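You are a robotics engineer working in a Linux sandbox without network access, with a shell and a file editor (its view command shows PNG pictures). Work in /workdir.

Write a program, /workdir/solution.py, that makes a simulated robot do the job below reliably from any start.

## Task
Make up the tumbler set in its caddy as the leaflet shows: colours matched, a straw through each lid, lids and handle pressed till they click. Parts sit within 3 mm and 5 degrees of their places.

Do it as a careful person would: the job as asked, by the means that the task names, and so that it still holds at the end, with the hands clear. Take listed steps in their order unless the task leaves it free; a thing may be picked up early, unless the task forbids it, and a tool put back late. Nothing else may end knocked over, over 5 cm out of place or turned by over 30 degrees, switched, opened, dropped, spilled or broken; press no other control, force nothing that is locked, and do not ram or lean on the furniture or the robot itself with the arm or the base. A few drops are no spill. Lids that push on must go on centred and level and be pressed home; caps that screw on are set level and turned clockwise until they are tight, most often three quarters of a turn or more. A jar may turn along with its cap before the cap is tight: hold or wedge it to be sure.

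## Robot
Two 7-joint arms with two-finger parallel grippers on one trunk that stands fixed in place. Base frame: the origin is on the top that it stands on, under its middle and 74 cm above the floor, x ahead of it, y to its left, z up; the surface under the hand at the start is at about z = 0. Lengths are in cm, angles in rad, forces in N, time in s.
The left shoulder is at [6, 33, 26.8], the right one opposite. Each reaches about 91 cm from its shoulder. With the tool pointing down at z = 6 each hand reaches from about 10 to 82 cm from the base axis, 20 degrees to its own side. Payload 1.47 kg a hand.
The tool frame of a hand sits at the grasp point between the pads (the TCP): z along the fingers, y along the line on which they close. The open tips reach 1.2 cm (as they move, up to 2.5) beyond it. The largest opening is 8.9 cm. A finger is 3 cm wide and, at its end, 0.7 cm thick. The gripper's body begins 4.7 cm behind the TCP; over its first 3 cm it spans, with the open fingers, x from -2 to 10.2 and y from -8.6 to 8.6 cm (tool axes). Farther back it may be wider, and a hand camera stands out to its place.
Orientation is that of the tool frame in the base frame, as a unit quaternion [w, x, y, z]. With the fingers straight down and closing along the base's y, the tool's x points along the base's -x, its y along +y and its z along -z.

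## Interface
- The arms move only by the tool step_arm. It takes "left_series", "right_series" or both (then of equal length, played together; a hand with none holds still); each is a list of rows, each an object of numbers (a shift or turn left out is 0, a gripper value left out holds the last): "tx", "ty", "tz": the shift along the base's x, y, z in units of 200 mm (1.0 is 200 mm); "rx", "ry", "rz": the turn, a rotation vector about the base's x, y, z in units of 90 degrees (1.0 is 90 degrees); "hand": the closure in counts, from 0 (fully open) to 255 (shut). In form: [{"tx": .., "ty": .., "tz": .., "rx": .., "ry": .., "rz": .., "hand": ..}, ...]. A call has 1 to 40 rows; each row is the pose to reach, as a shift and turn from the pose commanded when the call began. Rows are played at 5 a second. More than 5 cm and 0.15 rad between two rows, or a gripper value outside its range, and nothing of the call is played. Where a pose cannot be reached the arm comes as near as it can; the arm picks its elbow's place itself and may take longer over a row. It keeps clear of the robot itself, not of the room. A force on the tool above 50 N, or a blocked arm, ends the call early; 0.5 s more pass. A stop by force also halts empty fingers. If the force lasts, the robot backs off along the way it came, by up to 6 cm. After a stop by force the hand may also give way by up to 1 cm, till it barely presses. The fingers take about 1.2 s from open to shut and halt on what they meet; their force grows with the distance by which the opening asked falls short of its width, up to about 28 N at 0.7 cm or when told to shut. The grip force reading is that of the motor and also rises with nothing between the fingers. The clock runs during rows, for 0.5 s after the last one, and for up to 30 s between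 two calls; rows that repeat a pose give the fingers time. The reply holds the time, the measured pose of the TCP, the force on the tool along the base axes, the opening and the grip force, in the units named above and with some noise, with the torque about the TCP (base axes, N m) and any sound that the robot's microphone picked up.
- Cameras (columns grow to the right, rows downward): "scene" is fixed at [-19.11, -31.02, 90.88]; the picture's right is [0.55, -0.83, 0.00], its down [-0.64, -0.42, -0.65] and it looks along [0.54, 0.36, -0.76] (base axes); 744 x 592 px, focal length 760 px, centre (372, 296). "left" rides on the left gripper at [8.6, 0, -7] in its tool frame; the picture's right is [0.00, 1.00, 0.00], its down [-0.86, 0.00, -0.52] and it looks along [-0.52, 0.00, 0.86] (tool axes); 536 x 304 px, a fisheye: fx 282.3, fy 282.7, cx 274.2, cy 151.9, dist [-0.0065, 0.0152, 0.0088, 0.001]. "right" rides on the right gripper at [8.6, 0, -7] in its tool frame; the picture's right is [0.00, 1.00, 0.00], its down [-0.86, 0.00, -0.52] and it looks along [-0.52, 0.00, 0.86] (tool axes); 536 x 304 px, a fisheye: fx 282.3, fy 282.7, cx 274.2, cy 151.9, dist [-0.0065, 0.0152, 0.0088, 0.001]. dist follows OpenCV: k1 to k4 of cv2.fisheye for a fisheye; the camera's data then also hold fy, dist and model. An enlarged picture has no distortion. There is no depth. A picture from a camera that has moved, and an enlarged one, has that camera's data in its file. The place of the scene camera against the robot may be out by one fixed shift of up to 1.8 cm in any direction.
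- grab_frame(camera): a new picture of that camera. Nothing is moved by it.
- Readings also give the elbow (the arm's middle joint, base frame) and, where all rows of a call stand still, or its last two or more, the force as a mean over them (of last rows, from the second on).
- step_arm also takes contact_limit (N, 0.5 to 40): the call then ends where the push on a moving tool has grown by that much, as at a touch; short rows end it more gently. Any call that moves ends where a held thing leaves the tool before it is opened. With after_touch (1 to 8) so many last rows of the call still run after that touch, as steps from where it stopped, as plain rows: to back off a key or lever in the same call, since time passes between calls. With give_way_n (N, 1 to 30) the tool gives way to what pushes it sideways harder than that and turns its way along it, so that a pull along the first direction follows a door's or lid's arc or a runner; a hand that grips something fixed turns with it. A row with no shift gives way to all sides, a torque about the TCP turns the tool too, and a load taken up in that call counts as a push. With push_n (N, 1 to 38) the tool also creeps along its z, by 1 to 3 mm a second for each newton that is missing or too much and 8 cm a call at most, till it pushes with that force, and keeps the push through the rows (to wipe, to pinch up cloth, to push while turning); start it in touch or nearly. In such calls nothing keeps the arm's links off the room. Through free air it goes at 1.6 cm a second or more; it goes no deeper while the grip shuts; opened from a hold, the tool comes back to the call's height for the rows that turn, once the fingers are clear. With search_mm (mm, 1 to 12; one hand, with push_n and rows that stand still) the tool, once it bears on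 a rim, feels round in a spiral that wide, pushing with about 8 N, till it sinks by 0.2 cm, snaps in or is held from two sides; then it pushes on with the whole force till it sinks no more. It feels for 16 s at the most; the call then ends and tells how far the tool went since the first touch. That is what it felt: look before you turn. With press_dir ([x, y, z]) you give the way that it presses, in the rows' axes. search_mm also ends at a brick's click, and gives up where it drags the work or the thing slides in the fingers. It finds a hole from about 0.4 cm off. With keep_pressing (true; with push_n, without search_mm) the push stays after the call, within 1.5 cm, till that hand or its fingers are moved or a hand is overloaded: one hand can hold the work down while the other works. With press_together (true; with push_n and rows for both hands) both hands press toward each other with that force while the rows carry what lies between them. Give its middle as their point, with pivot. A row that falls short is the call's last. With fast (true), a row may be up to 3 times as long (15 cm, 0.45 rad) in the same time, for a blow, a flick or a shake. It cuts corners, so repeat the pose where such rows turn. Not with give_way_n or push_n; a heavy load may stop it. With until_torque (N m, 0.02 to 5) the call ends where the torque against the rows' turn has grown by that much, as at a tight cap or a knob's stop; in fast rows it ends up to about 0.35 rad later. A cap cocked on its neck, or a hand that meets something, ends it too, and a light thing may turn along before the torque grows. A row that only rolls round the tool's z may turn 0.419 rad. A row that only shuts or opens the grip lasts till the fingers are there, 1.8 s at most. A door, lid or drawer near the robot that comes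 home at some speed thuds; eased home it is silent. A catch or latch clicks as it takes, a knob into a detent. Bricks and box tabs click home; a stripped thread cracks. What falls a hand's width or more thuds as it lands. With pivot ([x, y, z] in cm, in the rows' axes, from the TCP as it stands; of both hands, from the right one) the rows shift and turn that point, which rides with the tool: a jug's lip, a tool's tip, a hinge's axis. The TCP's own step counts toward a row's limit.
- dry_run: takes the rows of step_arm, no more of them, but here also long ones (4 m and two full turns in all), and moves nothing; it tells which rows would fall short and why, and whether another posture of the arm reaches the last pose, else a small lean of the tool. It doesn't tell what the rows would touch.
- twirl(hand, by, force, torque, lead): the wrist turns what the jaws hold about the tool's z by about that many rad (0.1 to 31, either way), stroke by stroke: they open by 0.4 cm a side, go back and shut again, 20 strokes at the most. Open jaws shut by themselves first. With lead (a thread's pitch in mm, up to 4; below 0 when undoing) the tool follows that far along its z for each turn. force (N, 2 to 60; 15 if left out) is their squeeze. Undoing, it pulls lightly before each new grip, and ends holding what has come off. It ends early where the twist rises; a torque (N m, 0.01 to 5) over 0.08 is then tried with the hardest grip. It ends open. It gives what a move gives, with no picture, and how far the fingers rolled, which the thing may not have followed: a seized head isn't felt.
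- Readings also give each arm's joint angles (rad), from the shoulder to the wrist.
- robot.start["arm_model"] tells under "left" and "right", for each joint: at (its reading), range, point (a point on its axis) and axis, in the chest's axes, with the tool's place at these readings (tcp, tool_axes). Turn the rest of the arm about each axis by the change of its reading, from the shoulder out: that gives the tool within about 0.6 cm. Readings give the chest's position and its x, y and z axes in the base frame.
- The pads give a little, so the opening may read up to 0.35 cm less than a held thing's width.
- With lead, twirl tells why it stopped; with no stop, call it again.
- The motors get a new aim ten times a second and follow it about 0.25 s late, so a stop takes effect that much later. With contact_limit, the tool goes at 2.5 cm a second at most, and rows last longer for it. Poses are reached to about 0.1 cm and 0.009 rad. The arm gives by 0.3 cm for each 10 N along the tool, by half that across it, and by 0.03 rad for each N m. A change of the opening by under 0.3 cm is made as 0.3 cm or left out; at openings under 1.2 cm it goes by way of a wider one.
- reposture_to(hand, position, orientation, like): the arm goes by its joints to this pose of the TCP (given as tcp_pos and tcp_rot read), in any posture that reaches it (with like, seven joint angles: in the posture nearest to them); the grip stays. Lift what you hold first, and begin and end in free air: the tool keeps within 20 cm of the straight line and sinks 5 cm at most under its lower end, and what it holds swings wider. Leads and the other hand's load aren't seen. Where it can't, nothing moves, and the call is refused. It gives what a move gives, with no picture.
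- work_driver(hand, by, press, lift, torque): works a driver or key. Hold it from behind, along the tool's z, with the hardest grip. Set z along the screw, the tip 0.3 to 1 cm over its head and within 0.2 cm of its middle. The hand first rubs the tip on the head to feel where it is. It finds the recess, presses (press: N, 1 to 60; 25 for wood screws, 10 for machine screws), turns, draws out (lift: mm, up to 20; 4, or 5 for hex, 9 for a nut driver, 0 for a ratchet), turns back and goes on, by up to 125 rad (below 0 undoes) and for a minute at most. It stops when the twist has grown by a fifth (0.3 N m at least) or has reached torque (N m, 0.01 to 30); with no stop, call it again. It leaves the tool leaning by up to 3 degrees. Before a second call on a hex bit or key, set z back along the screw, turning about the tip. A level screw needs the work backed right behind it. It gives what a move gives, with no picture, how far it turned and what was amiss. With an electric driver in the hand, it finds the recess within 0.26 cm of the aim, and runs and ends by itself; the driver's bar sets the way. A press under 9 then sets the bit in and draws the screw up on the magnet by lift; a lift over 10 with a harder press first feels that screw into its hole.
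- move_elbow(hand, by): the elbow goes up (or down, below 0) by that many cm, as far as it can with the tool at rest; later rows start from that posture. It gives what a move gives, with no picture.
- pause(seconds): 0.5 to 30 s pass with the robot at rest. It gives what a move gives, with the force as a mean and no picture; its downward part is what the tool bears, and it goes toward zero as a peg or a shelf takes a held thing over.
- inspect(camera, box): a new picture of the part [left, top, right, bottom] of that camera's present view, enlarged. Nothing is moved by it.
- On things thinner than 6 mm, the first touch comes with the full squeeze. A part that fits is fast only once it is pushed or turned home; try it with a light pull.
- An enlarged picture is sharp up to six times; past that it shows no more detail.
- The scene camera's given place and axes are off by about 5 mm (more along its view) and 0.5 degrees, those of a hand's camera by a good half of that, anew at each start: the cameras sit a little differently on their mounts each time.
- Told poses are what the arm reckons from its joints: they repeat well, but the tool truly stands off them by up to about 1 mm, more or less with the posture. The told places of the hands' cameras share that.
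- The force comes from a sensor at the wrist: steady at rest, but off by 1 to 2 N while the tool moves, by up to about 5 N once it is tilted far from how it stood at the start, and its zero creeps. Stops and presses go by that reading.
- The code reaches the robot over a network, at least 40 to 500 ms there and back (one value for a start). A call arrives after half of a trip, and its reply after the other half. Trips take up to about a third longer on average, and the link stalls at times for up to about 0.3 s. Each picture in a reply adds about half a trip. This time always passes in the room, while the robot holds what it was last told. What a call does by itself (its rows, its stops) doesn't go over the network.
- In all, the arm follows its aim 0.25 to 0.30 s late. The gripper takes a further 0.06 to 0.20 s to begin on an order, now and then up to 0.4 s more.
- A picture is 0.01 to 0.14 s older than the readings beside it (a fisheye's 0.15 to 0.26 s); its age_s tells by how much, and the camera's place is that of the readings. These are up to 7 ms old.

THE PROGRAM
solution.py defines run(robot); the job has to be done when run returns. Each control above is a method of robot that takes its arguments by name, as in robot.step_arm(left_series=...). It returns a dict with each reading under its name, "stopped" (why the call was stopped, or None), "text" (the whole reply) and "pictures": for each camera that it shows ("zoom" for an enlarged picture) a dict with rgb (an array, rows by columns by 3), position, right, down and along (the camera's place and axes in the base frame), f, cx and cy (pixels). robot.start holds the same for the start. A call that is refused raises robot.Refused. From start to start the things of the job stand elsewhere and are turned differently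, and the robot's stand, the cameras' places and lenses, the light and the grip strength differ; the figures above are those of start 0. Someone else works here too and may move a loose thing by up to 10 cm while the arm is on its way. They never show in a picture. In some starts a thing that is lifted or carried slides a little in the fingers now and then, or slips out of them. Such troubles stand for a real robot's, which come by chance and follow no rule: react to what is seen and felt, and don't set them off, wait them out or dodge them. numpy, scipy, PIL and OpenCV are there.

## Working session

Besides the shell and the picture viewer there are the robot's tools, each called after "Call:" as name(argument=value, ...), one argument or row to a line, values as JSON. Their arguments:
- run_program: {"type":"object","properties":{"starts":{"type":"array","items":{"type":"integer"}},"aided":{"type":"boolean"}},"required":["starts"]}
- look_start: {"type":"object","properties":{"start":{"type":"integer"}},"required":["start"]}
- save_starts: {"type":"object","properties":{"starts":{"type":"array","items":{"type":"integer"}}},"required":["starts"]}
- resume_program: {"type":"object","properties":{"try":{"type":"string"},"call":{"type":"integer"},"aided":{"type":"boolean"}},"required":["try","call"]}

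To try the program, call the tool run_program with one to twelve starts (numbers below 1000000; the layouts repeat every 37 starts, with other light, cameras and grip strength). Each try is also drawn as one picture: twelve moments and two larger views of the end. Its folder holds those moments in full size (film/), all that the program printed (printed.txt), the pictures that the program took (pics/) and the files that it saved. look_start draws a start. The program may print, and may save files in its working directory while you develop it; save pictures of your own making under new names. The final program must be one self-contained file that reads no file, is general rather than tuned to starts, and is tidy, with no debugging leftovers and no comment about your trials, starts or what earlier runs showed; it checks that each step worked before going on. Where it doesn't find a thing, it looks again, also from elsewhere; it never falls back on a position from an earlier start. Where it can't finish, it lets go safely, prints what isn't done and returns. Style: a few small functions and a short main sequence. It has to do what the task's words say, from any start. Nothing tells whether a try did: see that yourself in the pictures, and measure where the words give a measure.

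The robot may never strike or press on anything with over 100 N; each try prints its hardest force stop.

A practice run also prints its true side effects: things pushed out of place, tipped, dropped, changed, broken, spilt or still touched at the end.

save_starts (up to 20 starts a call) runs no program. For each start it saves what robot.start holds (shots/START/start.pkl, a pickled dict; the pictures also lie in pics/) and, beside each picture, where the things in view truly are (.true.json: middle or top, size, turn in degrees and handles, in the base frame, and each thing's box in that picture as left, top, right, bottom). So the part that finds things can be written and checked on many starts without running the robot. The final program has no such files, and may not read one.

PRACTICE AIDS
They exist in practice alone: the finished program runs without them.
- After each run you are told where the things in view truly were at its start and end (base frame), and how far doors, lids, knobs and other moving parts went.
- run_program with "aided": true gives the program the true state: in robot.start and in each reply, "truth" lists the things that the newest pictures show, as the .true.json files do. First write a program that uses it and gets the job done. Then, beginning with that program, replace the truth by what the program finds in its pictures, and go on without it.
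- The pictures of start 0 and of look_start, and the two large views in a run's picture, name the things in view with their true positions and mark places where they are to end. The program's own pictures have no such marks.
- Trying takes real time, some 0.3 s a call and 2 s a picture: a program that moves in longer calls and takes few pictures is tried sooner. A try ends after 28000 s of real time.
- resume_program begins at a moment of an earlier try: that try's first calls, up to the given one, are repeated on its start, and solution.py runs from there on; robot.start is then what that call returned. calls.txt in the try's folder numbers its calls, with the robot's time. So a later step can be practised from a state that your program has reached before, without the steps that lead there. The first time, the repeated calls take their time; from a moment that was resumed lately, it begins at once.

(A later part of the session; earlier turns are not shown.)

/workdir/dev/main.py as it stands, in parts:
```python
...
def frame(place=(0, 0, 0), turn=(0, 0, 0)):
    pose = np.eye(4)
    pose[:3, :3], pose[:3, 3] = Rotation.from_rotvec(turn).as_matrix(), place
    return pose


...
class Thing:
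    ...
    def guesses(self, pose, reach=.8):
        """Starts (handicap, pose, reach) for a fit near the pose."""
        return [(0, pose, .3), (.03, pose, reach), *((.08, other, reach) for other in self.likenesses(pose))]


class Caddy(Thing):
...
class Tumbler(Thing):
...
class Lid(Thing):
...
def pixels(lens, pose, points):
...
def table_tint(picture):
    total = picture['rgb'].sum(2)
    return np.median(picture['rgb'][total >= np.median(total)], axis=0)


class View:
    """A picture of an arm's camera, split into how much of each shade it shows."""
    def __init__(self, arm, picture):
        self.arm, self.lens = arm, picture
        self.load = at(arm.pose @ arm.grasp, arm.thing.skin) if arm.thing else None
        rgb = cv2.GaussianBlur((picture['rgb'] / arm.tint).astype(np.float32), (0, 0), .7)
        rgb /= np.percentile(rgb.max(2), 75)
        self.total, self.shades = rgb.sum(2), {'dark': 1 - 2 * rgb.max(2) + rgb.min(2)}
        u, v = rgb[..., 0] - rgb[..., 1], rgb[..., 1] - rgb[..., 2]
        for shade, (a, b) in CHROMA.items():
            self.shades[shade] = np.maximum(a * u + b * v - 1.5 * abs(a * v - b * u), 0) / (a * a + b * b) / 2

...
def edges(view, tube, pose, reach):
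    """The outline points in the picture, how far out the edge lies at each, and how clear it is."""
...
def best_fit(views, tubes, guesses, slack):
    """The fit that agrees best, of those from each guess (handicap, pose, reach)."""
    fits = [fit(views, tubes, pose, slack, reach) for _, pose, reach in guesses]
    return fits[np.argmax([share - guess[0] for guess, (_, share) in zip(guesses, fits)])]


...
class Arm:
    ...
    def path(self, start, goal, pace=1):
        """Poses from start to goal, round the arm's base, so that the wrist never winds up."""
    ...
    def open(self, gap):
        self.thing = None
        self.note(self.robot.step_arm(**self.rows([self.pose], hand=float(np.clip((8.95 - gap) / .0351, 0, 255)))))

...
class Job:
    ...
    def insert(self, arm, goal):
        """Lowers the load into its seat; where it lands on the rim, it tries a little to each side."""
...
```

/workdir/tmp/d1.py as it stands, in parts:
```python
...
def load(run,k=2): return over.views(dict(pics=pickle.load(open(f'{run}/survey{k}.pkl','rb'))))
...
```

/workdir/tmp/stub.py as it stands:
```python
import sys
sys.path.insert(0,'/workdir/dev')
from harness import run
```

View /workdir/tmp/end044.png

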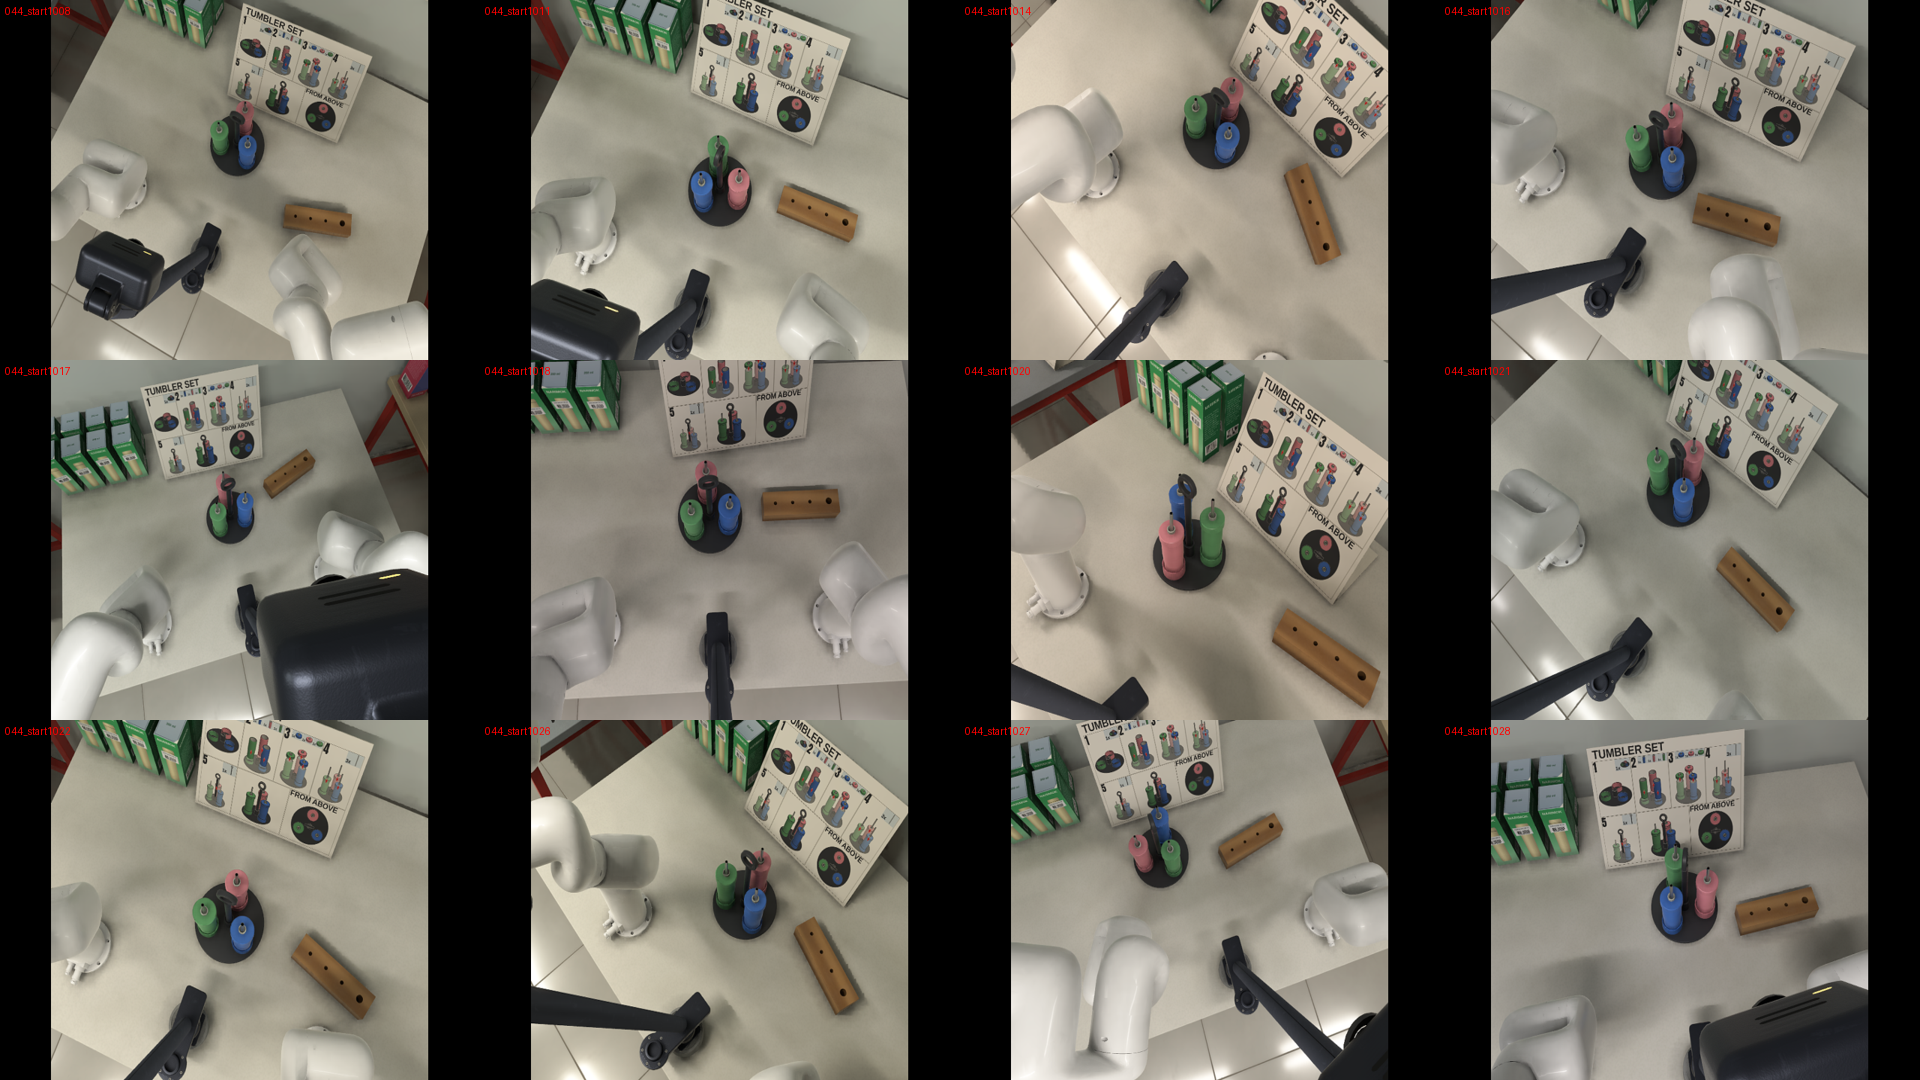

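```bash
cd /workdir && ls runs/044_start1028/pics | sed -n 1,400p | tr '\n' ' ' | cut -c1-5000; echo; cat dev/harness.py; cat tmp/over.py | head -60
```

```text
000_left.json 000_left.png 000_right.json 000_right.png 000_scene.json 000_scene.png 006_left.json 006_left.png 009_left.json 009_left.png 011_left.json 011_left.png 014_left.json 014_left.png 016_left.json 016_left.png 019_left.json 019_left.png 024_right.json 024_right.png 027_right.json 027_right.png 029_right.json 029_right.png 032_right.json 032_right.png 034_right.json 034_right.png 037_right.json 037_right.png 041_zoom.json 041_zoom.png 048_zoom.json 048_zoom.png 051_zoom.json 051_zoom.png 055_zoom.json 055_zoom.png 063_zoom.json 063_zoom.png 067_zoom.json 067_zoom.png 070_zoom.json 070_zoom.png 077_zoom.json 077_zoom.png 084_zoom.json 084_zoom.png 087_zoom.json 087_zoom.png 094_zoom.json 094_zoom.png 095_zoom.json 095_zoom.png 103_zoom.json 103_zoom.png 110_zoom.json 110_zoom.png 114_zoom.json 114_zoom.png 125_left.json 125_left.png 128_left.json 128_left.png 130_left.json 130_left.png 132_left.json 132_left.png 135_left.json 135_left.png 137_left.json 137_left.png 142_right.json 142_right.png 144_right.json 144_right.png 146_right.json 146_right.png 148_right.json 148_right.png 151_right.json 151_right.png 153_right.json 153_right.png 161_zoom.json 161_zoom.png 164_zoom.json 164_zoom.png 175_zoom.json 175_zoom.png 186_zoom.json 186_zoom.png 187_zoom.json 187_zoom.png 194_zoom.json 194_zoom.png 201_zoom.json 201_zoom.png 204_zoom.json 204_zoom.png 217_left.json 217_left.png 219_left.json 219_left.png 221_left.json 221_left.png 223_left.json 223_left.png 226_left.json 226_left.png 228_left.json 228_left.png 232_right.json 232_right.png 234_right.json 234_right.png 237_right.json 237_right.png 239_right.json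 239_right.png 241_right.json 241_right.png 243_right.json 243_right.png 253_zoom.json 253_zoom.png 257_left.json 257_left.png 267_zoom.json 267_zoom.png 278_zoom.json 278_zoom.png 279_zoom.json 279_zoom.png 290_zoom.json 290_zoom.png 299_zoom.json 299_zoom.png 302_zoom.json 302_zoom.png 310_left.json 310_left.png 312_left.json 312_left.png 315_left.json 315_left.png 317_left.json 317_left.png 319_left.json 319_left.png 321_left.json 321_left.png 325_right.json 325_right.png 327_right.json 327_right.png 330_right.json 330_right.png 332_right.json 332_right.png 334_right.json 334_right.png 336_right.json 336_right.png 343_zoom.json 343_zoom.png 346_zoom.json 346_zoom.png 352_zoom.json 352_zoom.png 353_zoom.json 353_zoom.png 359_zoom.json 359_zoom.png 365_zoom.json 365_zoom.png 384_zoom.json 384_zoom.png 387_zoom.json 387_zoom.png 393_zoom.json 393_zoom.png 394_zoom.json 394_zoom.png 400_zoom.json 400_zoom.png 405_zoom.json 405_zoom.png 421_zoom.json 421_zoom.png 424_zoom.json 424_zoom.png 431_zoom.json 431_zoom.png 437_left.json 437_left.png 439_left.json 439_left.png 441_left.json 441_left.png 443_left.json 443_left.png 445_left.json 445_left.png 447_left.json 447_left.png 452_right.json 452_right.png 454_right.json 454_right.png 456_right.json 456_right.png 458_right.json 458_right.png 462_right.json 462_right.png 464_right.json 464_right.png 467_zoom.json 467_zoom.png 468_zoom.json 468_zoom.png 475_zoom.json 475_zoom.png 484_left.json 484_left.png 486_left.json 486_left.png 488_left.json 488_left.png 490_left.json 490_left.png 492_left.json 492_left.png 494_left.json 494_left.png 499_right.json 499_right.png 501_right.json 501_right.png 503_right.json 503_right.png 505_right.json 505_right.png 509_right.json 509_right.png 511_right.json 511_right.png 515_zoom.json 515_zoom.png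 524_zoom.json 524_zoom.png 527_zoom.json 527_zoom.png 533_zoom.json 533_zoom.png 534_zoom.json 534_zoom.png 540_zoom.json 540_zoom.png 549_zoom.json 549_zoom.png 565_zoom.json 565_zoom.png 568_zoom.json 568_zoom.png 574_zoom.json 574_zoom.png 575_zoom.json 575_zoom.png 584_zoom.json 584_zoom.png 590_zoom.json 590_zoom.png 593_zoom.json 593_zoom.png 599_zoom.json 599_zoom.png 600_zoom.json 600_zoom.png 608_zoom.json 608_zoom.png 614_zoom.json 614_zoom.png 618_zoom.json 618_zoom.png 624_zoom.json 624_zoom.png 630_left.json 630_left.png 632_left.json 632_left.png 634_left.json 634_left.png 636_left.json 636_left.png 638_left.json 638_left.png 640_left.json 640_left.png 644_right.json 644_right.png 646_right.json 646_right.png 648_right.json 648_right.png 651_right.json 651_right.png 653_right.json 653_right.png 662_left.json 662_left.png 664_left.json 664_left.png 666_left.json 666_left.png 668_left.json 668_left.png 670_left.json 670_left.png 672_left.json 672_left.png 676_right.json 676_right.png 678_right.json 678_right.png 680_right.json 680_right.png 683_right.json 683_right.png 685_right.json 685_right.png 687_right.json 687_right.png 692_zoom.json 692_zoom.png 695_right.json 695_right.png 728_left.json 728_left.png 731_left.json 731_left.png 733_left.json 733_left.png 735_left.json 735_left.png 737_left.json 737_left.png 739_left.json 739_left.png 743_right.json 743_right.png 745_right.json 745_right.png 747_right.json 747_right.png 749_right.json 749_right.png 751_right.json 751_right.png 753_right.json 753_right.png 7

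"""Development wrapper: logs fits, draws overlays, compares with the truth when aided."""
import sys, os, pickle, traceback, time, importlib
sys.path.insert(0,'/workdir/dev')
import numpy as np, cv2
import main as M
np.set_printoptions(precision=2,suppress=True,linewidth=170)
S=dict(n=0,t=0,truth=[],job=None,fits=[])
class Spy:
    def __init__(s,robot): s._r=robot; s.start=robot.start; s.Refused=robot.Refused; s.calls=0
    def __getattr__(s,name):
        f=getattr(s._r,name)
        def g(**k):
            r=f(**k); s.calls+=1; S['calls']=s.calls
            S['t']=r.get('time_s',S['t'])
            if r.get('truth'):
                S['truth']=r['truth']
                S.setdefault('seen',[]).extend(t for t in r['truth'] if not any(o['name']==t['name'] and np.allclose(o['centre'],t['centre'],atol=.3) for o in S.get('seen',[])))
            if name=='reposture_to': log('reposture',k['hand'],r[k['hand']+'_joint angles'])
            if name=='dry_run' and 'every row' not in r['text']: log('dry',S.get('can'),r['text'][:110].replace('\n',' '))
            for l in r['text'].split('\n'):
                if l.startswith('heard'): log(l)
            if name=='step_arm' and ('short' in r['text'] or 'reach' in r['text']): log('SHORT',r['text'].split('time_s')[0][:300].replace('\n',' '),[r[s+'_joint angles'] for s in('left','right') if s+'_series' in k])
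            if r.get('stopped') and 'as was asked' not in r['stopped']: log('STOP',r['stopped'][:160])
            return r
        return g
def log(*a): print('%4d %5.0f'%(S.get('calls',0),S['t']),*a)
import inspect
depth=[0]
def logged(name):
    f0=getattr(M,name)
    def f(views,tubes,pose,slack,*a,**k):
        depth[0]+=1
        try: P,q=f0(views,tubes,pose,slack,*a,**k)
        finally: depth[0]-=1
        if depth[0]: return P,q
        who=[f.function for f in inspect.stack()[1:6] if f.function not in('find','<listcomp>','wrap')][0]
        first=pose[0][1] if isinstance(pose,list) else pose
        d=M.inv(first)@P; S['n']+=1
        log('  fit#%d %s q%.2f d%s t%s -> %s'%(S['n'],who,q,d[:3,3],(M.turn_of(d)/M.DEG).round(1),P[:3,3]))
        S['fits'].append(dict(n=S['n'],who=who,pics=[(v.lens,v.arm.tint,v.arm.mount) for v in views[:5]],tubes=[tuple(t) for t in tubes],pose=pose,slack=slack,out=P,q=q))
        return P,q
    setattr(M,name,f)
logged('fit'); logged('best_fit')
ONLY=[]; DROP={}
work0=M.Job.work
def work(job,parts,**k):
    return work0(job,[p for p in parts if not ONLY or any(o in p.name for o in ONLY)],**k)
M.Job.work=work
def wrapped(cls,name,after=None):
    f=getattr(cls,name)
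    def wrap(self,*a,**k):
        if cls is M.Job and name!='locate_parts': S['job']=self; log(name,*[getattr(x,'name',getattr(x,'side','')) for x in a])
        r=f(self,*a,**k)
        if after: after(self,*a,r=r)
        return r
    setattr(cls,name,wrap)
def show(job,*a,r=None):
    log('   ',' '.join('%s:%s'%(p.name[0]+p.name.split()[-1][0],None if p.pose is None else '(%.1f,%.1f%s)'%(*p.pose[:2,3],'' if p.pose[2,2]>.99 else ' ax%s'%p.pose[:3,2])) for p in job.parts if not p.seated))
def arm_state(tag):
    def f(arm,*a,r=None):
        v=arm.polar(arm.pose); log('   ',tag,arm.side,r,arm.pose[:3,3],'roll %.0f'%(v[3]/M.DEG),'tilt',v[4:]/M.DEG,'gap',arm.gap,'F',arm.force,'j',np.round(arm.joints[:3],1))
    return f
wrapped(M.Job,'calibrate',lambda j,arm,r=None:log('    mount',arm.mount[:3,3],M.turn_of(arm.mount)/M.DEG))
for n in('pick','hand_over','place','set_down'): wrapped(M.Job,n)
wrapped(M.Job,'press')
wrapped(M.Arm,'touch',arm_state('touch')); wrapped(M.Arm,'seize',arm_state('seize'))
def held(arm,*a,r=None):
    th=arm.thing; mid=M.at(arm.pose@arm.grasp,(1.1 if 'lid' in th.name else th.top/2)*M.Z)
    c=[t for t in S['truth'] if M.norm(np.array(t['centre'])-mid)<3]
    if c: t=min(c,key=lambda t:M.norm(np.array(t['centre'])-mid)); log('    held',th.name,'truth-est',np.array(t['centre'])-mid,'tilt',t['tilt'],'est',np.degrees(np.arccos(min(1,(arm.pose@arm.grasp)[2,2]))).round(1))
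wrapped(M.Arm,'regard',held)
play0=M.Arm.play
def play(arm,poses,**k):
    who=[f.function for f in inspect.stack()[1:10]]
    where=DROP.get(arm.thing.name) if arm.thing else None
    if where and 'place' in who and 'rise' not in who and 'go' in who and len(poses)>2 and ('travel' in who if where<=1 else 'insert' in who and (where<=2 or 'creep' in who)):
        DROP.pop(arm.thing.name); k0=int((where-1e-6)%1*(min(len(poses),20)-1)); rows=arm.rows(poses[:min(20,k0+3)]); log('TEST DROP',arm.thing.name,'%.1f'%where,poses[k0][:3,3])
        for r in list(rows.values())[0][k0:]: r['hand']=0
        arm.note(arm.robot.step_arm(**rows)); th=arm.thing; arm.open(0); arm.robot.pause(seconds=3)
        T=arm.robot.grab_frame(camera='scene')['truth']; log('  after drop',[(t['name'][-5:],t['centre'],t['tilt']) for t in T if t['name'][-3:]==th.name[-3:]])
        raise M.Miss('test drop')
    try: return play0(arm,poses,**k)
    except M.Miss: log('    slip at',arm.pose[:3,3]); raise
    finally:
        if arm.clicked and not S.get(arm.side): log('    click at',arm.pose[:3,3],'F',arm.force)
        S[arm.side]=arm.clicked
M.Arm.play=play
def foot(arm,*a,r=None):
    if arm.thing and arm.thing.offered and 'insert' in [f.function for f in inspect.stack()[1:5]]: log('     foot',(inv(arm.thing.seat)@arm.pose@arm.grasp)[:3,3])
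inv=M.inv
wrapped(M.Arm,'creep',foot); wrapped(M.Arm,'touch',foot)
match0=M.match
def match(filled,poses,marks,taken):
    r=match0(filled,poses,marks,taken); S.setdefault('m',[]).append('%s%d:%.2f'%(marks[0][0],len(poses),r[0])); return r
M.match=match
parts0=M.Job.locate_parts
def parts(job,views):
    S['views']=views; S['k']=S.get('k',0)+1; pickle.dump([(v.lens,v.arm.tint,v.arm.mount) for v in views],open('survey%d.pkl'%S['k'],'wb'))
    pickle.dump((S.get('seen'),[p.name for p in job.parts if p.seated or job.holder(p)]),open('truth%d.pkl'%S['k'],'wb'))
    log('    fallen',[(t['name'][-5:],t['centre'],t['yaw'],t['tilt']) for t in S.get('seen',[]) if abs(t['tilt'])>5 and t['name'][-3:] in('lid','raw','ler','dle')]); return parts0(job,views)
survey0=M.Job.survey
def survey(job): S['seen']=[]; log('survey'); survey0(job); show(job)
M.Job.survey=survey
M.Job.locate_parts=parts
wrapped(M.Job,'locate_parts',lambda j,v,r=None:log('    scores',*S.pop('m',[])))
can0=M.Arm.can
def can(arm,*goals):
    S['can']=' '.join('(r%.0f az%.0f z%.0f roll%.0f t%.0f,%.0f)'%tuple((arm.polar(g)*(1,57.3,1,57.3,57.3,57.3,0))[:6]) for g in (arm.pose,*goals)); return can0(arm,*goals)
M.Arm.can=can
picks0=M.Job.picks
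def picks(job,thing):
    r=picks0(job,thing)
    if 'plans' in [f.function for f in inspect.stack()[1:3]]: log('    costs',np.array([c for c,*_ in r[:5]]))
    return r
M.Job.picks=picks
def run(robot):
    t0=time.time(); out=sys.stdout; sys.stdout=open('log.txt','w',buffering=1)
    try: M.run(Spy(robot))
    except Exception: traceback.print_exc(file=sys.stdout)
    sys.stdout.close(); sys.stdout=out
    print(''.join(l[:70].rstrip()+'\n' for l in open('log.txt') if (not l[:4].strip().isdigit() or 'STOP' in l or 'DROP' in l) and not l.startswith(('right','left_','righ\n','left\n'))),end='')
    pickle.dump(S['fits'],open('fits.pkl','wb')); print('real %.0f s'%(time.time()-t0))

def resumed(robot,seated=(),clicked=True):
    """A Job for a resumed try."""
    r=robot.pause(seconds=.5); r['pictures']={s:robot.grab_frame(camera=s)['pictures'][s] for s in('left','right')}; robot.start=r
    job=M.Job(robot)
    for p in job.parts:
        if any(k in p.name for k in seated): p.seated=p.clicked=True
    return job
def go_on(seated):
    def prog(robot):
        job=resumed(robot,seated)
        for parts in (job.tumblers, job.lids, job.straws, [job.handle]):
            M.TRIES=5
            if not job.work(parts): break
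        job.finish(); print('left:',[p.name for p in job.parts if not p.done])
    M.run=prog
import sys,pickle,cv2,numpy as np
sys.path.insert(0,'/workdir/dev'); import main as M
class A: pass
def views(f):
    out=[]
    for lens,tint,mount in f['pics']:
        a=A(); a.thing=None; a.tint=tint; a.mount=mount; out.append(M.View(a,lens))
    return out
def draw(f,P=None,size=400,tubes=None):
    P=f['out'] if P is None else P; ims=[]
    for v in views(f):
        im=v.lens['rgb'][...,::-1].copy(); k=size/im.shape[0]; im=cv2.resize(im,None,fx=k,fy=k,interpolation=cv2.INTER_AREA if k<1 else cv2.INTER_CUBIC)
        for t in tubes or f['tubes']:
            p,o,off,c=M.edges(v,M.Tube(*t),P,.2)
            for u,good in zip(M.pixels(v.lens,v.pose,p),(c>.5)&(abs(off)<.08)): cv2.circle(im,(int((u[0]+.5)*k),int((u[1]+.5)*k)),1,(0,255,255) if good else (0,0,255),-1)
        if im.shape[1]>size: x=(im.shape[1]-size)//2; im=im[:,x:x+size].copy()
        cv2.putText(im,'%d %s %.2f'%(f['n'],f['who'],f['q']),(5,15),0,.5,(255,255,0),1); ims.append(im)
    return ims
def sheet(ims,w=4):
    while len(ims)%w: ims.append(ims[0]*0)
    cv2.imwrite('/workdir/tmp/a.png',np.vstack([np.hstack(ims[i:i+w]) for i in range(0,len(ims),w)]))
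if __name__=='__main__':
    F=pickle.load(open(sys.argv[1]+'/fits.pkl','rb')); want=[int(a) for a in sys.argv[2:]]
    ims=[im for f in F if not want or f['n'] in want for im in draw(f,size=400 if want else 250)]
    sheet(ims,4 if want else 7)
```

```bash
cd /workdir && grep -n "inspect\|grab" runs/044_start1021/calls.txt | cut -c1-140 | head -80
```

```text
6:6 14.7 s grab_frame
8:8 19.1 s grab_frame
10:10 23.4 s grab_frame
12:12 27.7 s grab_frame
14:14 32.1 s grab_frame
16:16 36.5 s grab_frame
20:20 48.6 s grab_frame
22:22 53.0 s grab_frame
24:24 57.3 s grab_frame
26:26 61.6 s grab_frame
28:28 65.9 s grab_frame
30:30 70.3 s grab_frame
34:34 82.7 s inspect
37:37 87.6 s inspect
42:42 96.7 s inspect
45:45 101.7 s inspect
50:50 117.6 s inspect
53:53 122.2 s inspect
56:56 126.9 s inspect
59:59 131.4 s inspect
64:64 151.5 s inspect
67:67 158.1 s inspect
73:73 168.7 s inspect
74:74 169.3 s inspect
80:80 187.8 s inspect
86:86 201.7 s inspect
89:89 208.3 s inspect
95:95 217.0 s inspect
96:96 217.6 s inspect
102:102 235.6 s inspect
108:108 248.1 s inspect
111:111 254.9 s inspect
117:117 265.4 s inspect
118:118 266.0 s inspect
126:126 287.6 s inspect
132:132 304.2 s inspect
135:135 311.0 s inspect
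143:143 328.1 s grab_frame
145:145 332.5 s grab_frame
147:147 336.8 s grab_frame
149:149 341.1 s grab_frame
151:151 345.7 s grab_frame
153:153 350.0 s grab_frame
157:157 362.2 s grab_frame
159:159 366.5 s grab_frame
161:161 370.9 s grab_frame
163:163 375.2 s grab_frame
165:165 379.6 s grab_frame
167:167 383.9 s grab_frame
173:173 412.6 s inspect
176:176 419.2 s inspect
182:182 431.7 s inspect
183:183 432.4 s inspect
189:189 448.2 s inspect
194:194 457.1 s inspect
208:208 491.9 s inspect
211:211 498.5 s inspect
218:218 511.8 s inspect
219:219 512.5 s inspect
225:225 527.9 s inspect
230:230 534.5 s inspect
246:246 570.4 s inspect
249:249 577.1 s inspect
255:255 588.0 s inspect
256:256 588.6 s inspect
262:262 603.9 s inspect
267:267 609.8 s inspect
281:281 636.7 s inspect
284:284 643.3 s inspect
290:290 653.2 s inspect
291:291 653.8 s inspect
299:299 677.1 s inspect
305:305 686.9 s inspect
308:308 693.5 s inspect
314:314 703.3 s inspect
315:315 704.0 s inspect
323:323 727.0 s inspect
329:329 736.8 s inspect
332:332 743.4 s inspect
338:338 752.4 s inspect
```

```bash
cd /workdir && python3 - <<'E'
from PIL import Image, ImageDraw
fs=['runs/044_start1021/pics/132_zoom.png','runs/044_start1021/pics/135_zoom.png','runs/044_start1028/pics/299_zoom.png','runs/044_start1028/pics/302_zoom.png',
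    'runs/044_start1028/pics/431_zoom.png','runs/044_start1028/pics/475_zoom.png','runs/044_start1028/pics/515_zoom.png','runs/044_start1028/pics/467_zoom.png']
W=380
sheet=Image.new('RGB',(W*4,W*2))
for i,f in enumerate(fs):
    im=Image.open(f).convert('RGB').resize((W,W))
    ImageDraw.Draw(im).text((5,5),f[9:],fill='red')
    sheet.paste(im,((i%4)*W,(i//4)*W))
sheet.save('tmp/a.png')
E
cat runs/044_start1028/pics/475_zoom.json
```

```text
{"position": [40.03, 9.86, 29.29], "right": [0.7114, -0.7028, 0.0043], "down": [-0.5776, -0.5812, 0.5732], "along": [-0.4004, -0.4102, -0.8194], "f": 1103.6, "cx": 275.1, "cy": 408.9, "age_s": 0.196}Traceback (most recent call last):
  File "<stdin>", line 7, in <module>
    fp = builtins.open(filename, "rb")
FileNotFoundError: [Errno 2] No such file or directory: 'runs/044_start1021/pics/132_zoom.png'
```

View /workdir/tmp/a.png

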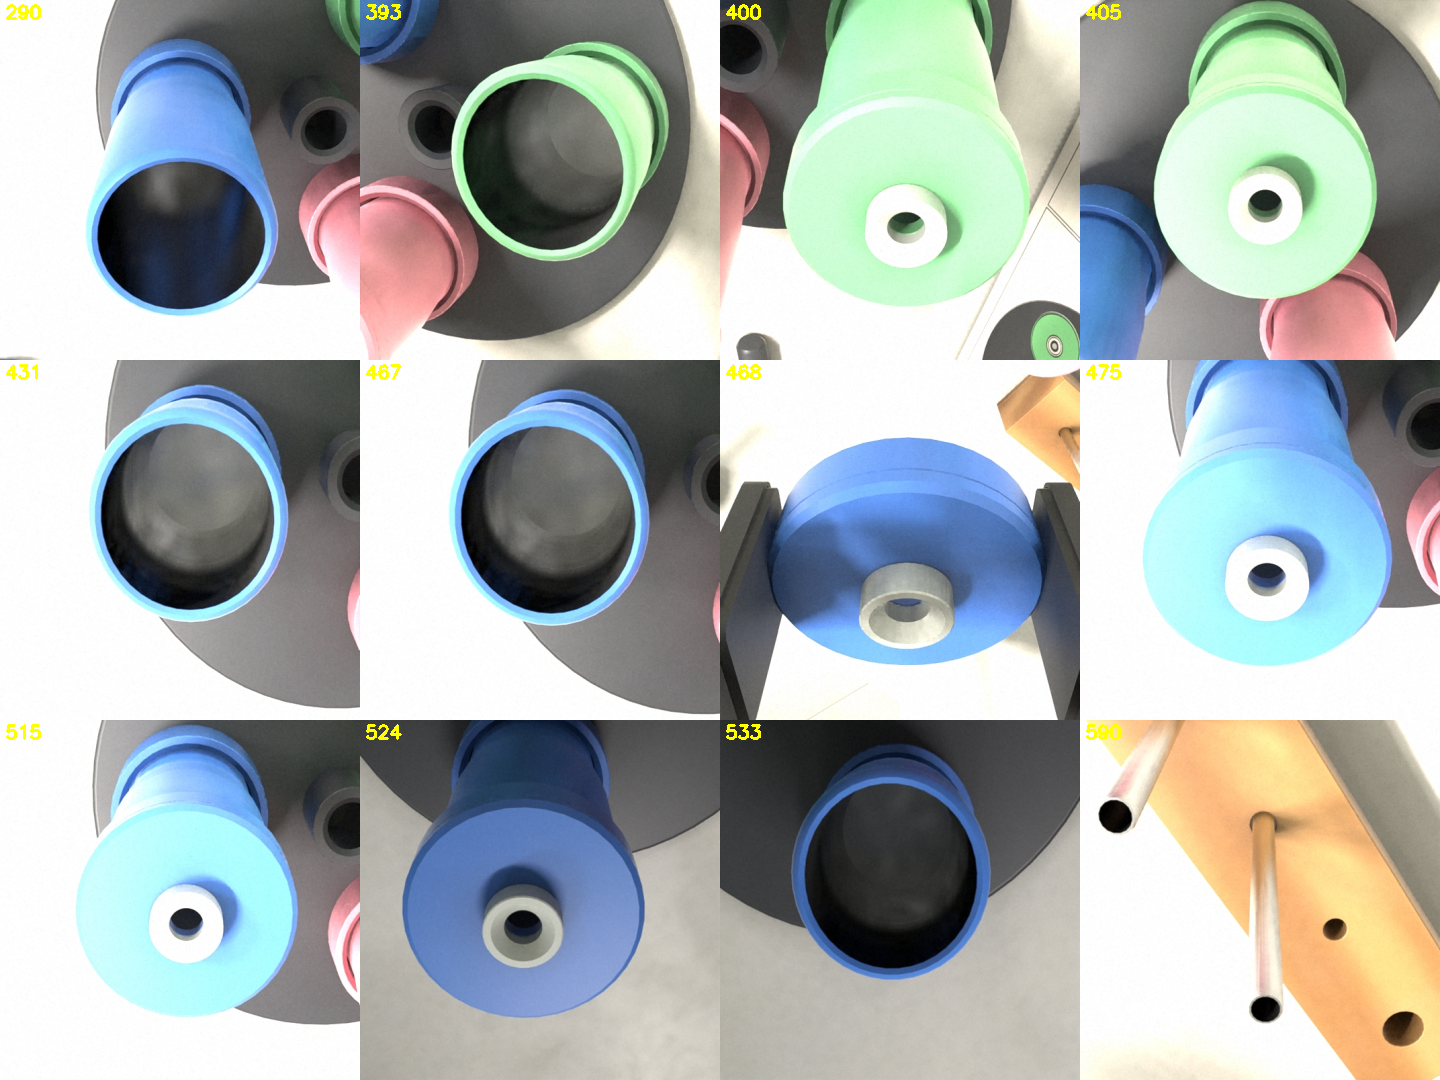

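```bash
cd /workdir && ls runs/044_start1021/pics | grep png | tr '\n' ' ' | cut -c1-1500; echo; head -8 runs/044_start1021/calls.txt; for r in runs/044_*; do echo $r $(ls $r/pics | wc -l); done
```

```text
000_left.png 000_right.png 000_scene.png 008_left.png 010_left.png 013_left.png 015_left.png 018_left.png 020_left.png 026_right.png 028_right.png 031_right.png 033_right.png 036_right.png 038_right.png 044_zoom.png 048_zoom.png 054_zoom.png 058_zoom.png 065_zoom.png 068_zoom.png 072_zoom.png 075_zoom.png 082_zoom.png 085_zoom.png 092_zoom.png 093_zoom.png 101_zoom.png 109_zoom.png 112_zoom.png 119_zoom.png 120_zoom.png 127_zoom.png 134_zoom.png 138_zoom.png 144_zoom.png 145_zoom.png 155_zoom.png 162_zoom.png 165_zoom.png 174_left.png 176_left.png 178_left.png 180_left.png 183_left.png 185_left.png 190_right.png 192_right.png 194_right.png 196_right.png 198_right.png 201_right.png 208_zoom.png 211_zoom.png 218_zoom.png 219_zoom.png 225_zoom.png 231_zoom.png 246_zoom.png 249_zoom.png 257_zoom.png 258_zoom.png 265_zoom.png 270_zoom.png 287_zoom.png 290_zoom.png 297_zoom.png 298_zoom.png 304_zoom.png 309_zoom.png 324_zoom.png 327_zoom.png 333_zoom.png 335_zoom.png 343_zoom.png 349_zoom.png 353_zoom.png 359_zoom.png 360_zoom.png 368_zoom.png 375_zoom.png 378_zoom.png 384_zoom.png 385_zoom.png 394_zoom.png 411_zoom.png 415_right.png 425_zoom.png 436_zoom.png 437_zoom.png 438_zoom.png 445_zoom.png 449_zoom.png 

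1 1.2 s step_arm
2 2.6 s step_arm
3 7.5 s step_arm
4 11.6 s step_arm
5 14.4 s step_arm
6 14.7 s grab_frame
7 18.7 s step_arm
8 19.1 s grab_frame
runs/044_start1008 248
runs/044_start1011 158
runs/044_start1014 158
runs/044_start1016 158
runs/044_start1017 158
runs/044_start1018 158
runs/044_start1020 158
runs/044_start1021 186
runs/044_start1022 158
runs/044_start1026 158
runs/044_start1027 182
runs/044_start1028 390
```

```bash
cd /workdir && python3 - <<'E'
from PIL import Image, ImageDraw
fs=['runs/044_start1021/pics/162_zoom.png','runs/044_start1021/pics/165_zoom.png','runs/044_start1028/pics/299_zoom.png','runs/044_start1028/pics/302_zoom.png']
W=380
sheet=Image.new('RGB',(W*4,W))
for i,f in enumerate(fs):
    im=Image.open(f).convert('RGB').resize((W,W))
    ImageDraw.Draw(im).text((5,5),f[9:],fill='red')
    sheet.paste(im,((i%4)*W,(i//4)*W))
sheet.save('tmp/b.png')
E
sed -n 130,143p runs/044_start1021/calls.txt
```

```text
130 295.5 s step_arm
131 303.9 s step_arm
132 304.2 s inspect
133 308.9 s step_arm
134 310.6 s step_arm
135 311.0 s inspect
136 312.9 s step_arm
137 314.3 s step_arm
138 315.4 s step_arm
139 316.8 s step_arm
140 319.1 s step_arm
141 324.0 s step_arm
142 327.8 s step_arm
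143 328.1 s grab_frame
```

View /workdir/tmp/b.png

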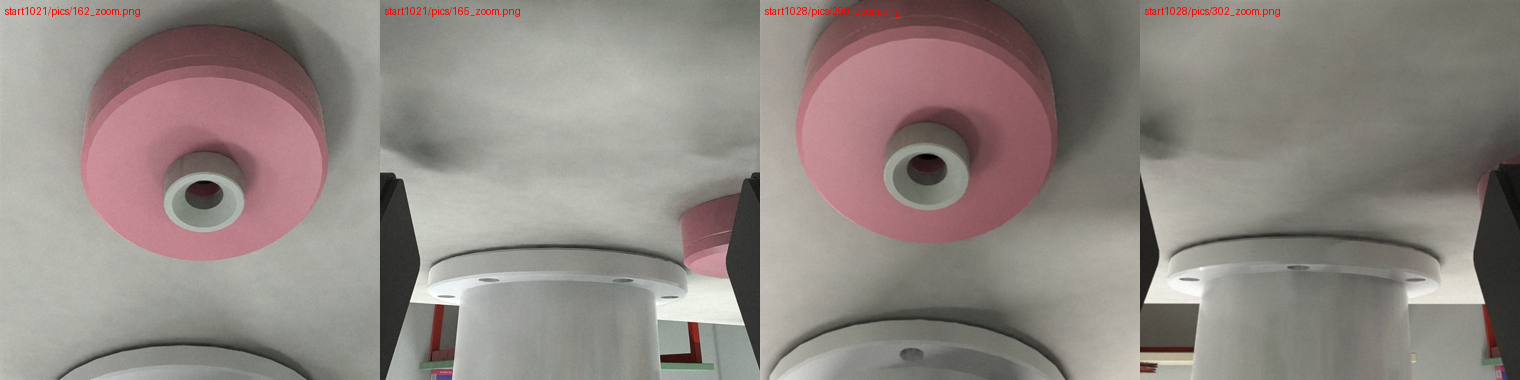

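```bash
cd /workdir && cp dev/main.py dev/main_new.py && python3 - <<'E'
s=open('dev/main_new.py').read()
old="""        u, v = rgb[..., 0] - rgb[..., 1], rgb[..., 1] - rgb[..., 2]
"""
new=old+"""        red, _, blue = np.moveaxis(picture['rgb'], -1, 0)
        v = np.where((blue > 245) & (red < 235), np.minimum(v, 2 * u), v)      # glare turns blue to cyan
"""
assert old in s
open('dev/main_new.py','w').write(s.replace(old,new))
E
cat > tmp/glare.py <<'E'
import sys,json,numpy as np
from PIL import Image
sys.path.insert(0,'/workdir/dev')
import main as M0, main_new as M1
np.set_printoptions(precision=2,suppress=True)
R='/workdir/runs/044_start1028/pics/'
def pic(n):
    d=json.load(open(R+n+'.json')); d['rgb']=np.array(Image.open(R+n+'.png').convert('RGB')); return d
class A: pass
a=A(); a.thing=None; a.mount=np.eye(4); a.tint=M0.table_tint(pic('000_right')); print(a.tint)
def centre(p,uv,z):
    ray=np.array(p['along'])+np.array(p['right'])*(uv[0]-p['cx'])/p['f']+np.array(p['down'])*(uv[1]-p['cy'])/p['f']
    return np.array(p['position'])+ray*(z-p['position'][2])/ray[2]
p=pic('475_zoom'); k=p['rgb'].shape[0]/360
c=centre(p,((1266-1080)*k,(576-360)*k),14.3); print(c)
for n,kind in (('290_zoom','t'),('431_zoom','t'),('467_zoom','t'),('475_zoom','l'),('515_zoom','l')):
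    for M in (M0,M1):
        cad=M.Caddy(); t=M.Tumbler('blue',cad.rings['blue']); l=M.Lid('blue',t)
        th=t if kind=='t' else l
        g=M.frame((c[0],c[1],.6 if kind=='t' else 12.1))
        v=M.View(a,pic(n))
        P,q=M.best_fit([v],th.tubes,th.guesses(g),M.STANDING)
        print(n,M.__name__,P[:3,3],'%.2f'%q)
E
python3 tmp/glare.py
```

```text
[255. 255. 255.]
[33.9   3.53 14.3 ]
290_zoom main [33.85  3.29  0.6 ] 0.50
290_zoom main_new [33.84  3.34  0.6 ] 0.52
431_zoom main [33.92  3.36  0.6 ] 0.49
431_zoom main_new [33.86  3.47  0.6 ] 0.64
467_zoom main [33.89  3.32  0.6 ] 0.56
467_zoom main_new [33.82  3.48  0.6 ] 0.54
475_zoom main [33.84  3.3  12.1 ] 0.39
475_zoom main_new [33.65  3.26 12.1 ] 0.44
515_zoom main [33.83  3.3  12.1 ] 0.41
515_zoom main_new [33.67  3.34 12.1 ] 0.58
```

```bash
cd /workdir && cat >> tmp/glare.py <<'E'
import cv2
rows=[]
for M in (M0,M1):
    ims=[]
    for n,kind in (('290_zoom','t'),('431_zoom','t'),('475_zoom','l'),('515_zoom','l')):
        cad=M.Caddy(); t=M.Tumbler('blue',cad.rings['blue']); l=M.Lid('blue',t)
        th=t if kind=='t' else l
        g=M.frame((c[0],c[1],.6 if kind=='t' else 12.1))
        v=M.View(a,pic(n))
        P,q=M.best_fit([v],th.tubes,th.guesses(g),M.STANDING)
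        im=cv2.cvtColor((np.clip(v.shades['blue']/1.8,0,1)*255).astype(np.uint8),cv2.COLOR_GRAY2BGR); k=380/im.shape[0]; im=cv2.resize(im,(380,380),interpolation=cv2.INTER_AREA)
        for tb in th.tubes:
            p_,o,off,cl=M.edges(v,tb,P,.2)
            for u,good in zip(M.pixels(v.lens,v.pose,p_),(cl>.5)&(abs(off)<.08)): cv2.circle(im,(int((u[0]+.5)*k),int((u[1]+.5)*k)),1,(0,255,255) if good else (0,0,255),-1)
        ims.append(im)
    rows.append(np.hstack(ims))
cv2.imwrite('/workdir/tmp/a.png',np.vstack(rows))
E
python3 tmp/glare.py >/dev/null
```

```text
(no output)
```

View /workdir/tmp/a.png

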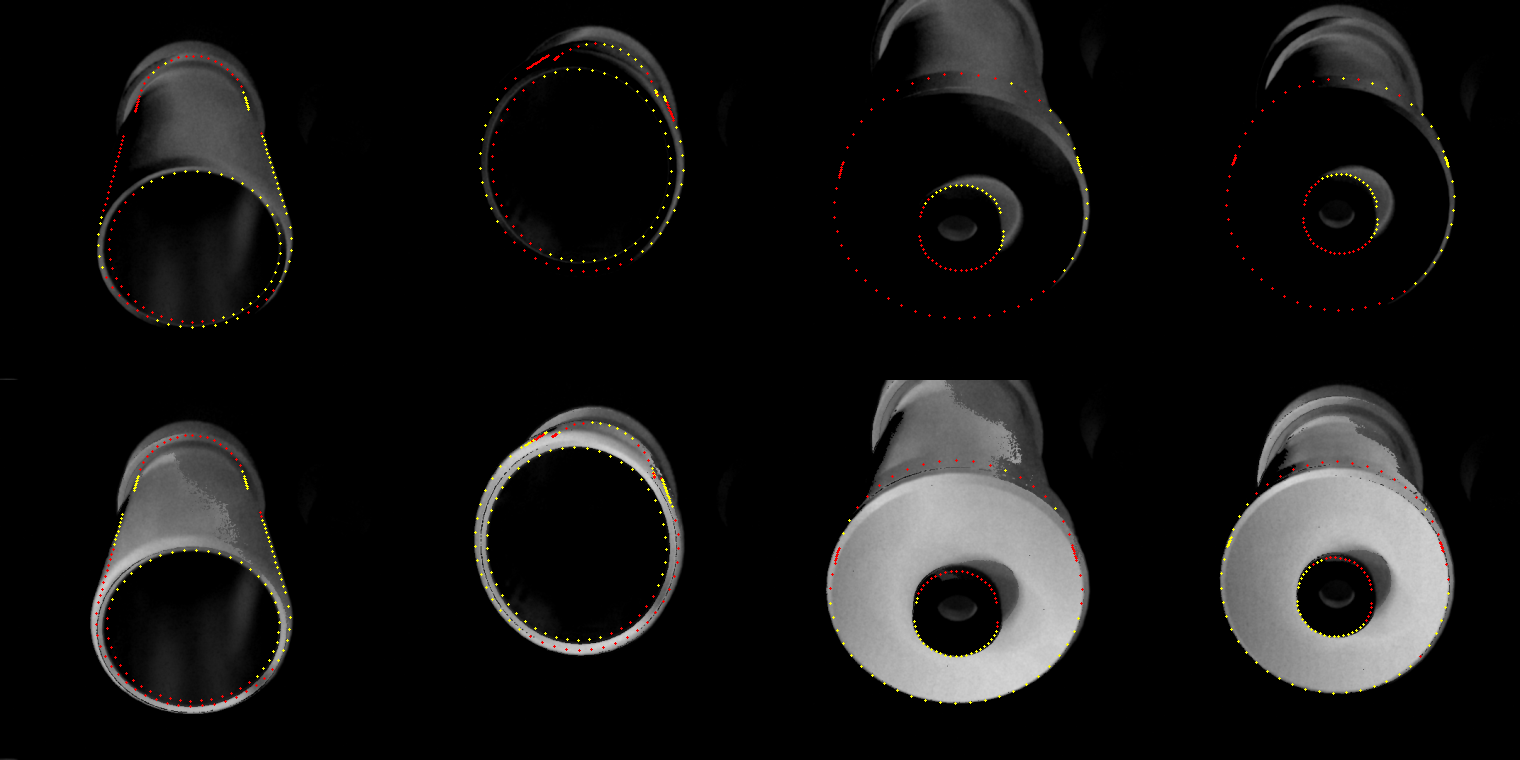

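```bash
cd /workdir && cp dev/main_new.py dev/main.py && cp tmp/stub.py solution.py && diff dev/main.py dev/main_043.py
```

```text
285,286d284
<         red, _, blue = np.moveaxis(picture['rgb'], -1, 0)
<         v = np.where((blue > 245) & (red < 235), np.minimum(v, 2 * u), v)      # glare turns blue to cyan
```

Call:
run_program(
  starts=[1028],
)

```text
start 1028: the program ran to its end; ended at 1269 s after 581 calls; force stops 0; side effects: none; picture: runs/045_start1028/film.png
truly, at the start (base frame, cm): tumbler caddy middle [38.0, -0.9, 2.0], turned 166.0 degrees; straw tumbler middle [29.9, 28.7, 6.3], turned 33.0 degrees; steel straw middle [31.7, -18.5, 9.4], turned -85.0 degrees; straw tumbler middle [45.1, 30.6, 6.3], turned 90.0 degrees; steel straw middle [32.1, -23.5, 9.4], turned -85.0 degrees; straw tumbler middle [34.8, 41.4, 6.3], turned 89.0 degrees; steel straw middle [32.5, -28.4, 9.4], turned -85.0 degrees; straw lid middle [18.1, -16.6, 1.1], turned -6.0 degrees; straw lid middle [20.3, 32.2, 1.1], turned -122.0 degrees; straw lid middle [14.3, -2.9, 1.1], turned -152.0 degrees; caddy handle middle [43.2, -28.7, 0.8], turned 15.0 degrees; tumbler leaflet middle [61.0, 0.1, 13.3], turned -90.0 degrees; straw block middle [32.3, -25.9, 2.3], turned -85.0 degrees; tumbler box middle [60.9, 32.3, 9.5], turned -90.0 degrees; tumbler box middle [70.0, 32.3, 9.5], turned -93.0 degrees
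truly, at the end (base frame, cm): tumbler caddy middle [38.2, -1.1, 2.0], turned 168.0 degrees; straw tumbler middle [43.7, 0.6, 6.9], turned -29.0 degrees; steel straw middle [33.8, 2.8, 10.0], turned -69.0 degrees; straw tumbler middle [37.0, -6.8, 6.9], turned 92.0 degrees; steel straw middle [43.6, 0.7, 10.0], turned -117.0 degrees; straw tumbler middle [33.8, 2.8, 6.9], turned 31.0 degrees; steel straw middle [37.0, -6.8, 10.0], turned -116.0 degrees; straw lid middle [43.7, 0.6, 13.2], turned 36.0 degrees; straw lid middle [37.0, -6.8, 13.2], turned -106.0 degrees; straw lid middle [33.8, 2.8, 13.2], turned 178.0 degrees; caddy handle middle [38.2, -1.1, 12.2], turned 168.0 degrees
  93   195 STOP stopped in row 6 (left hand): the held thing left the
Trouble: the green tumbler slipped out of the fingers
 138   304 STOP stopped in row 14 (left hand): the held thing left the
Trouble: the green tumbler slipped out of the fingers
Trouble: the green tumbler cannot be passed on
Trouble: the green tumbler cannot be passed on
The set is made up.
real 1008 s
```

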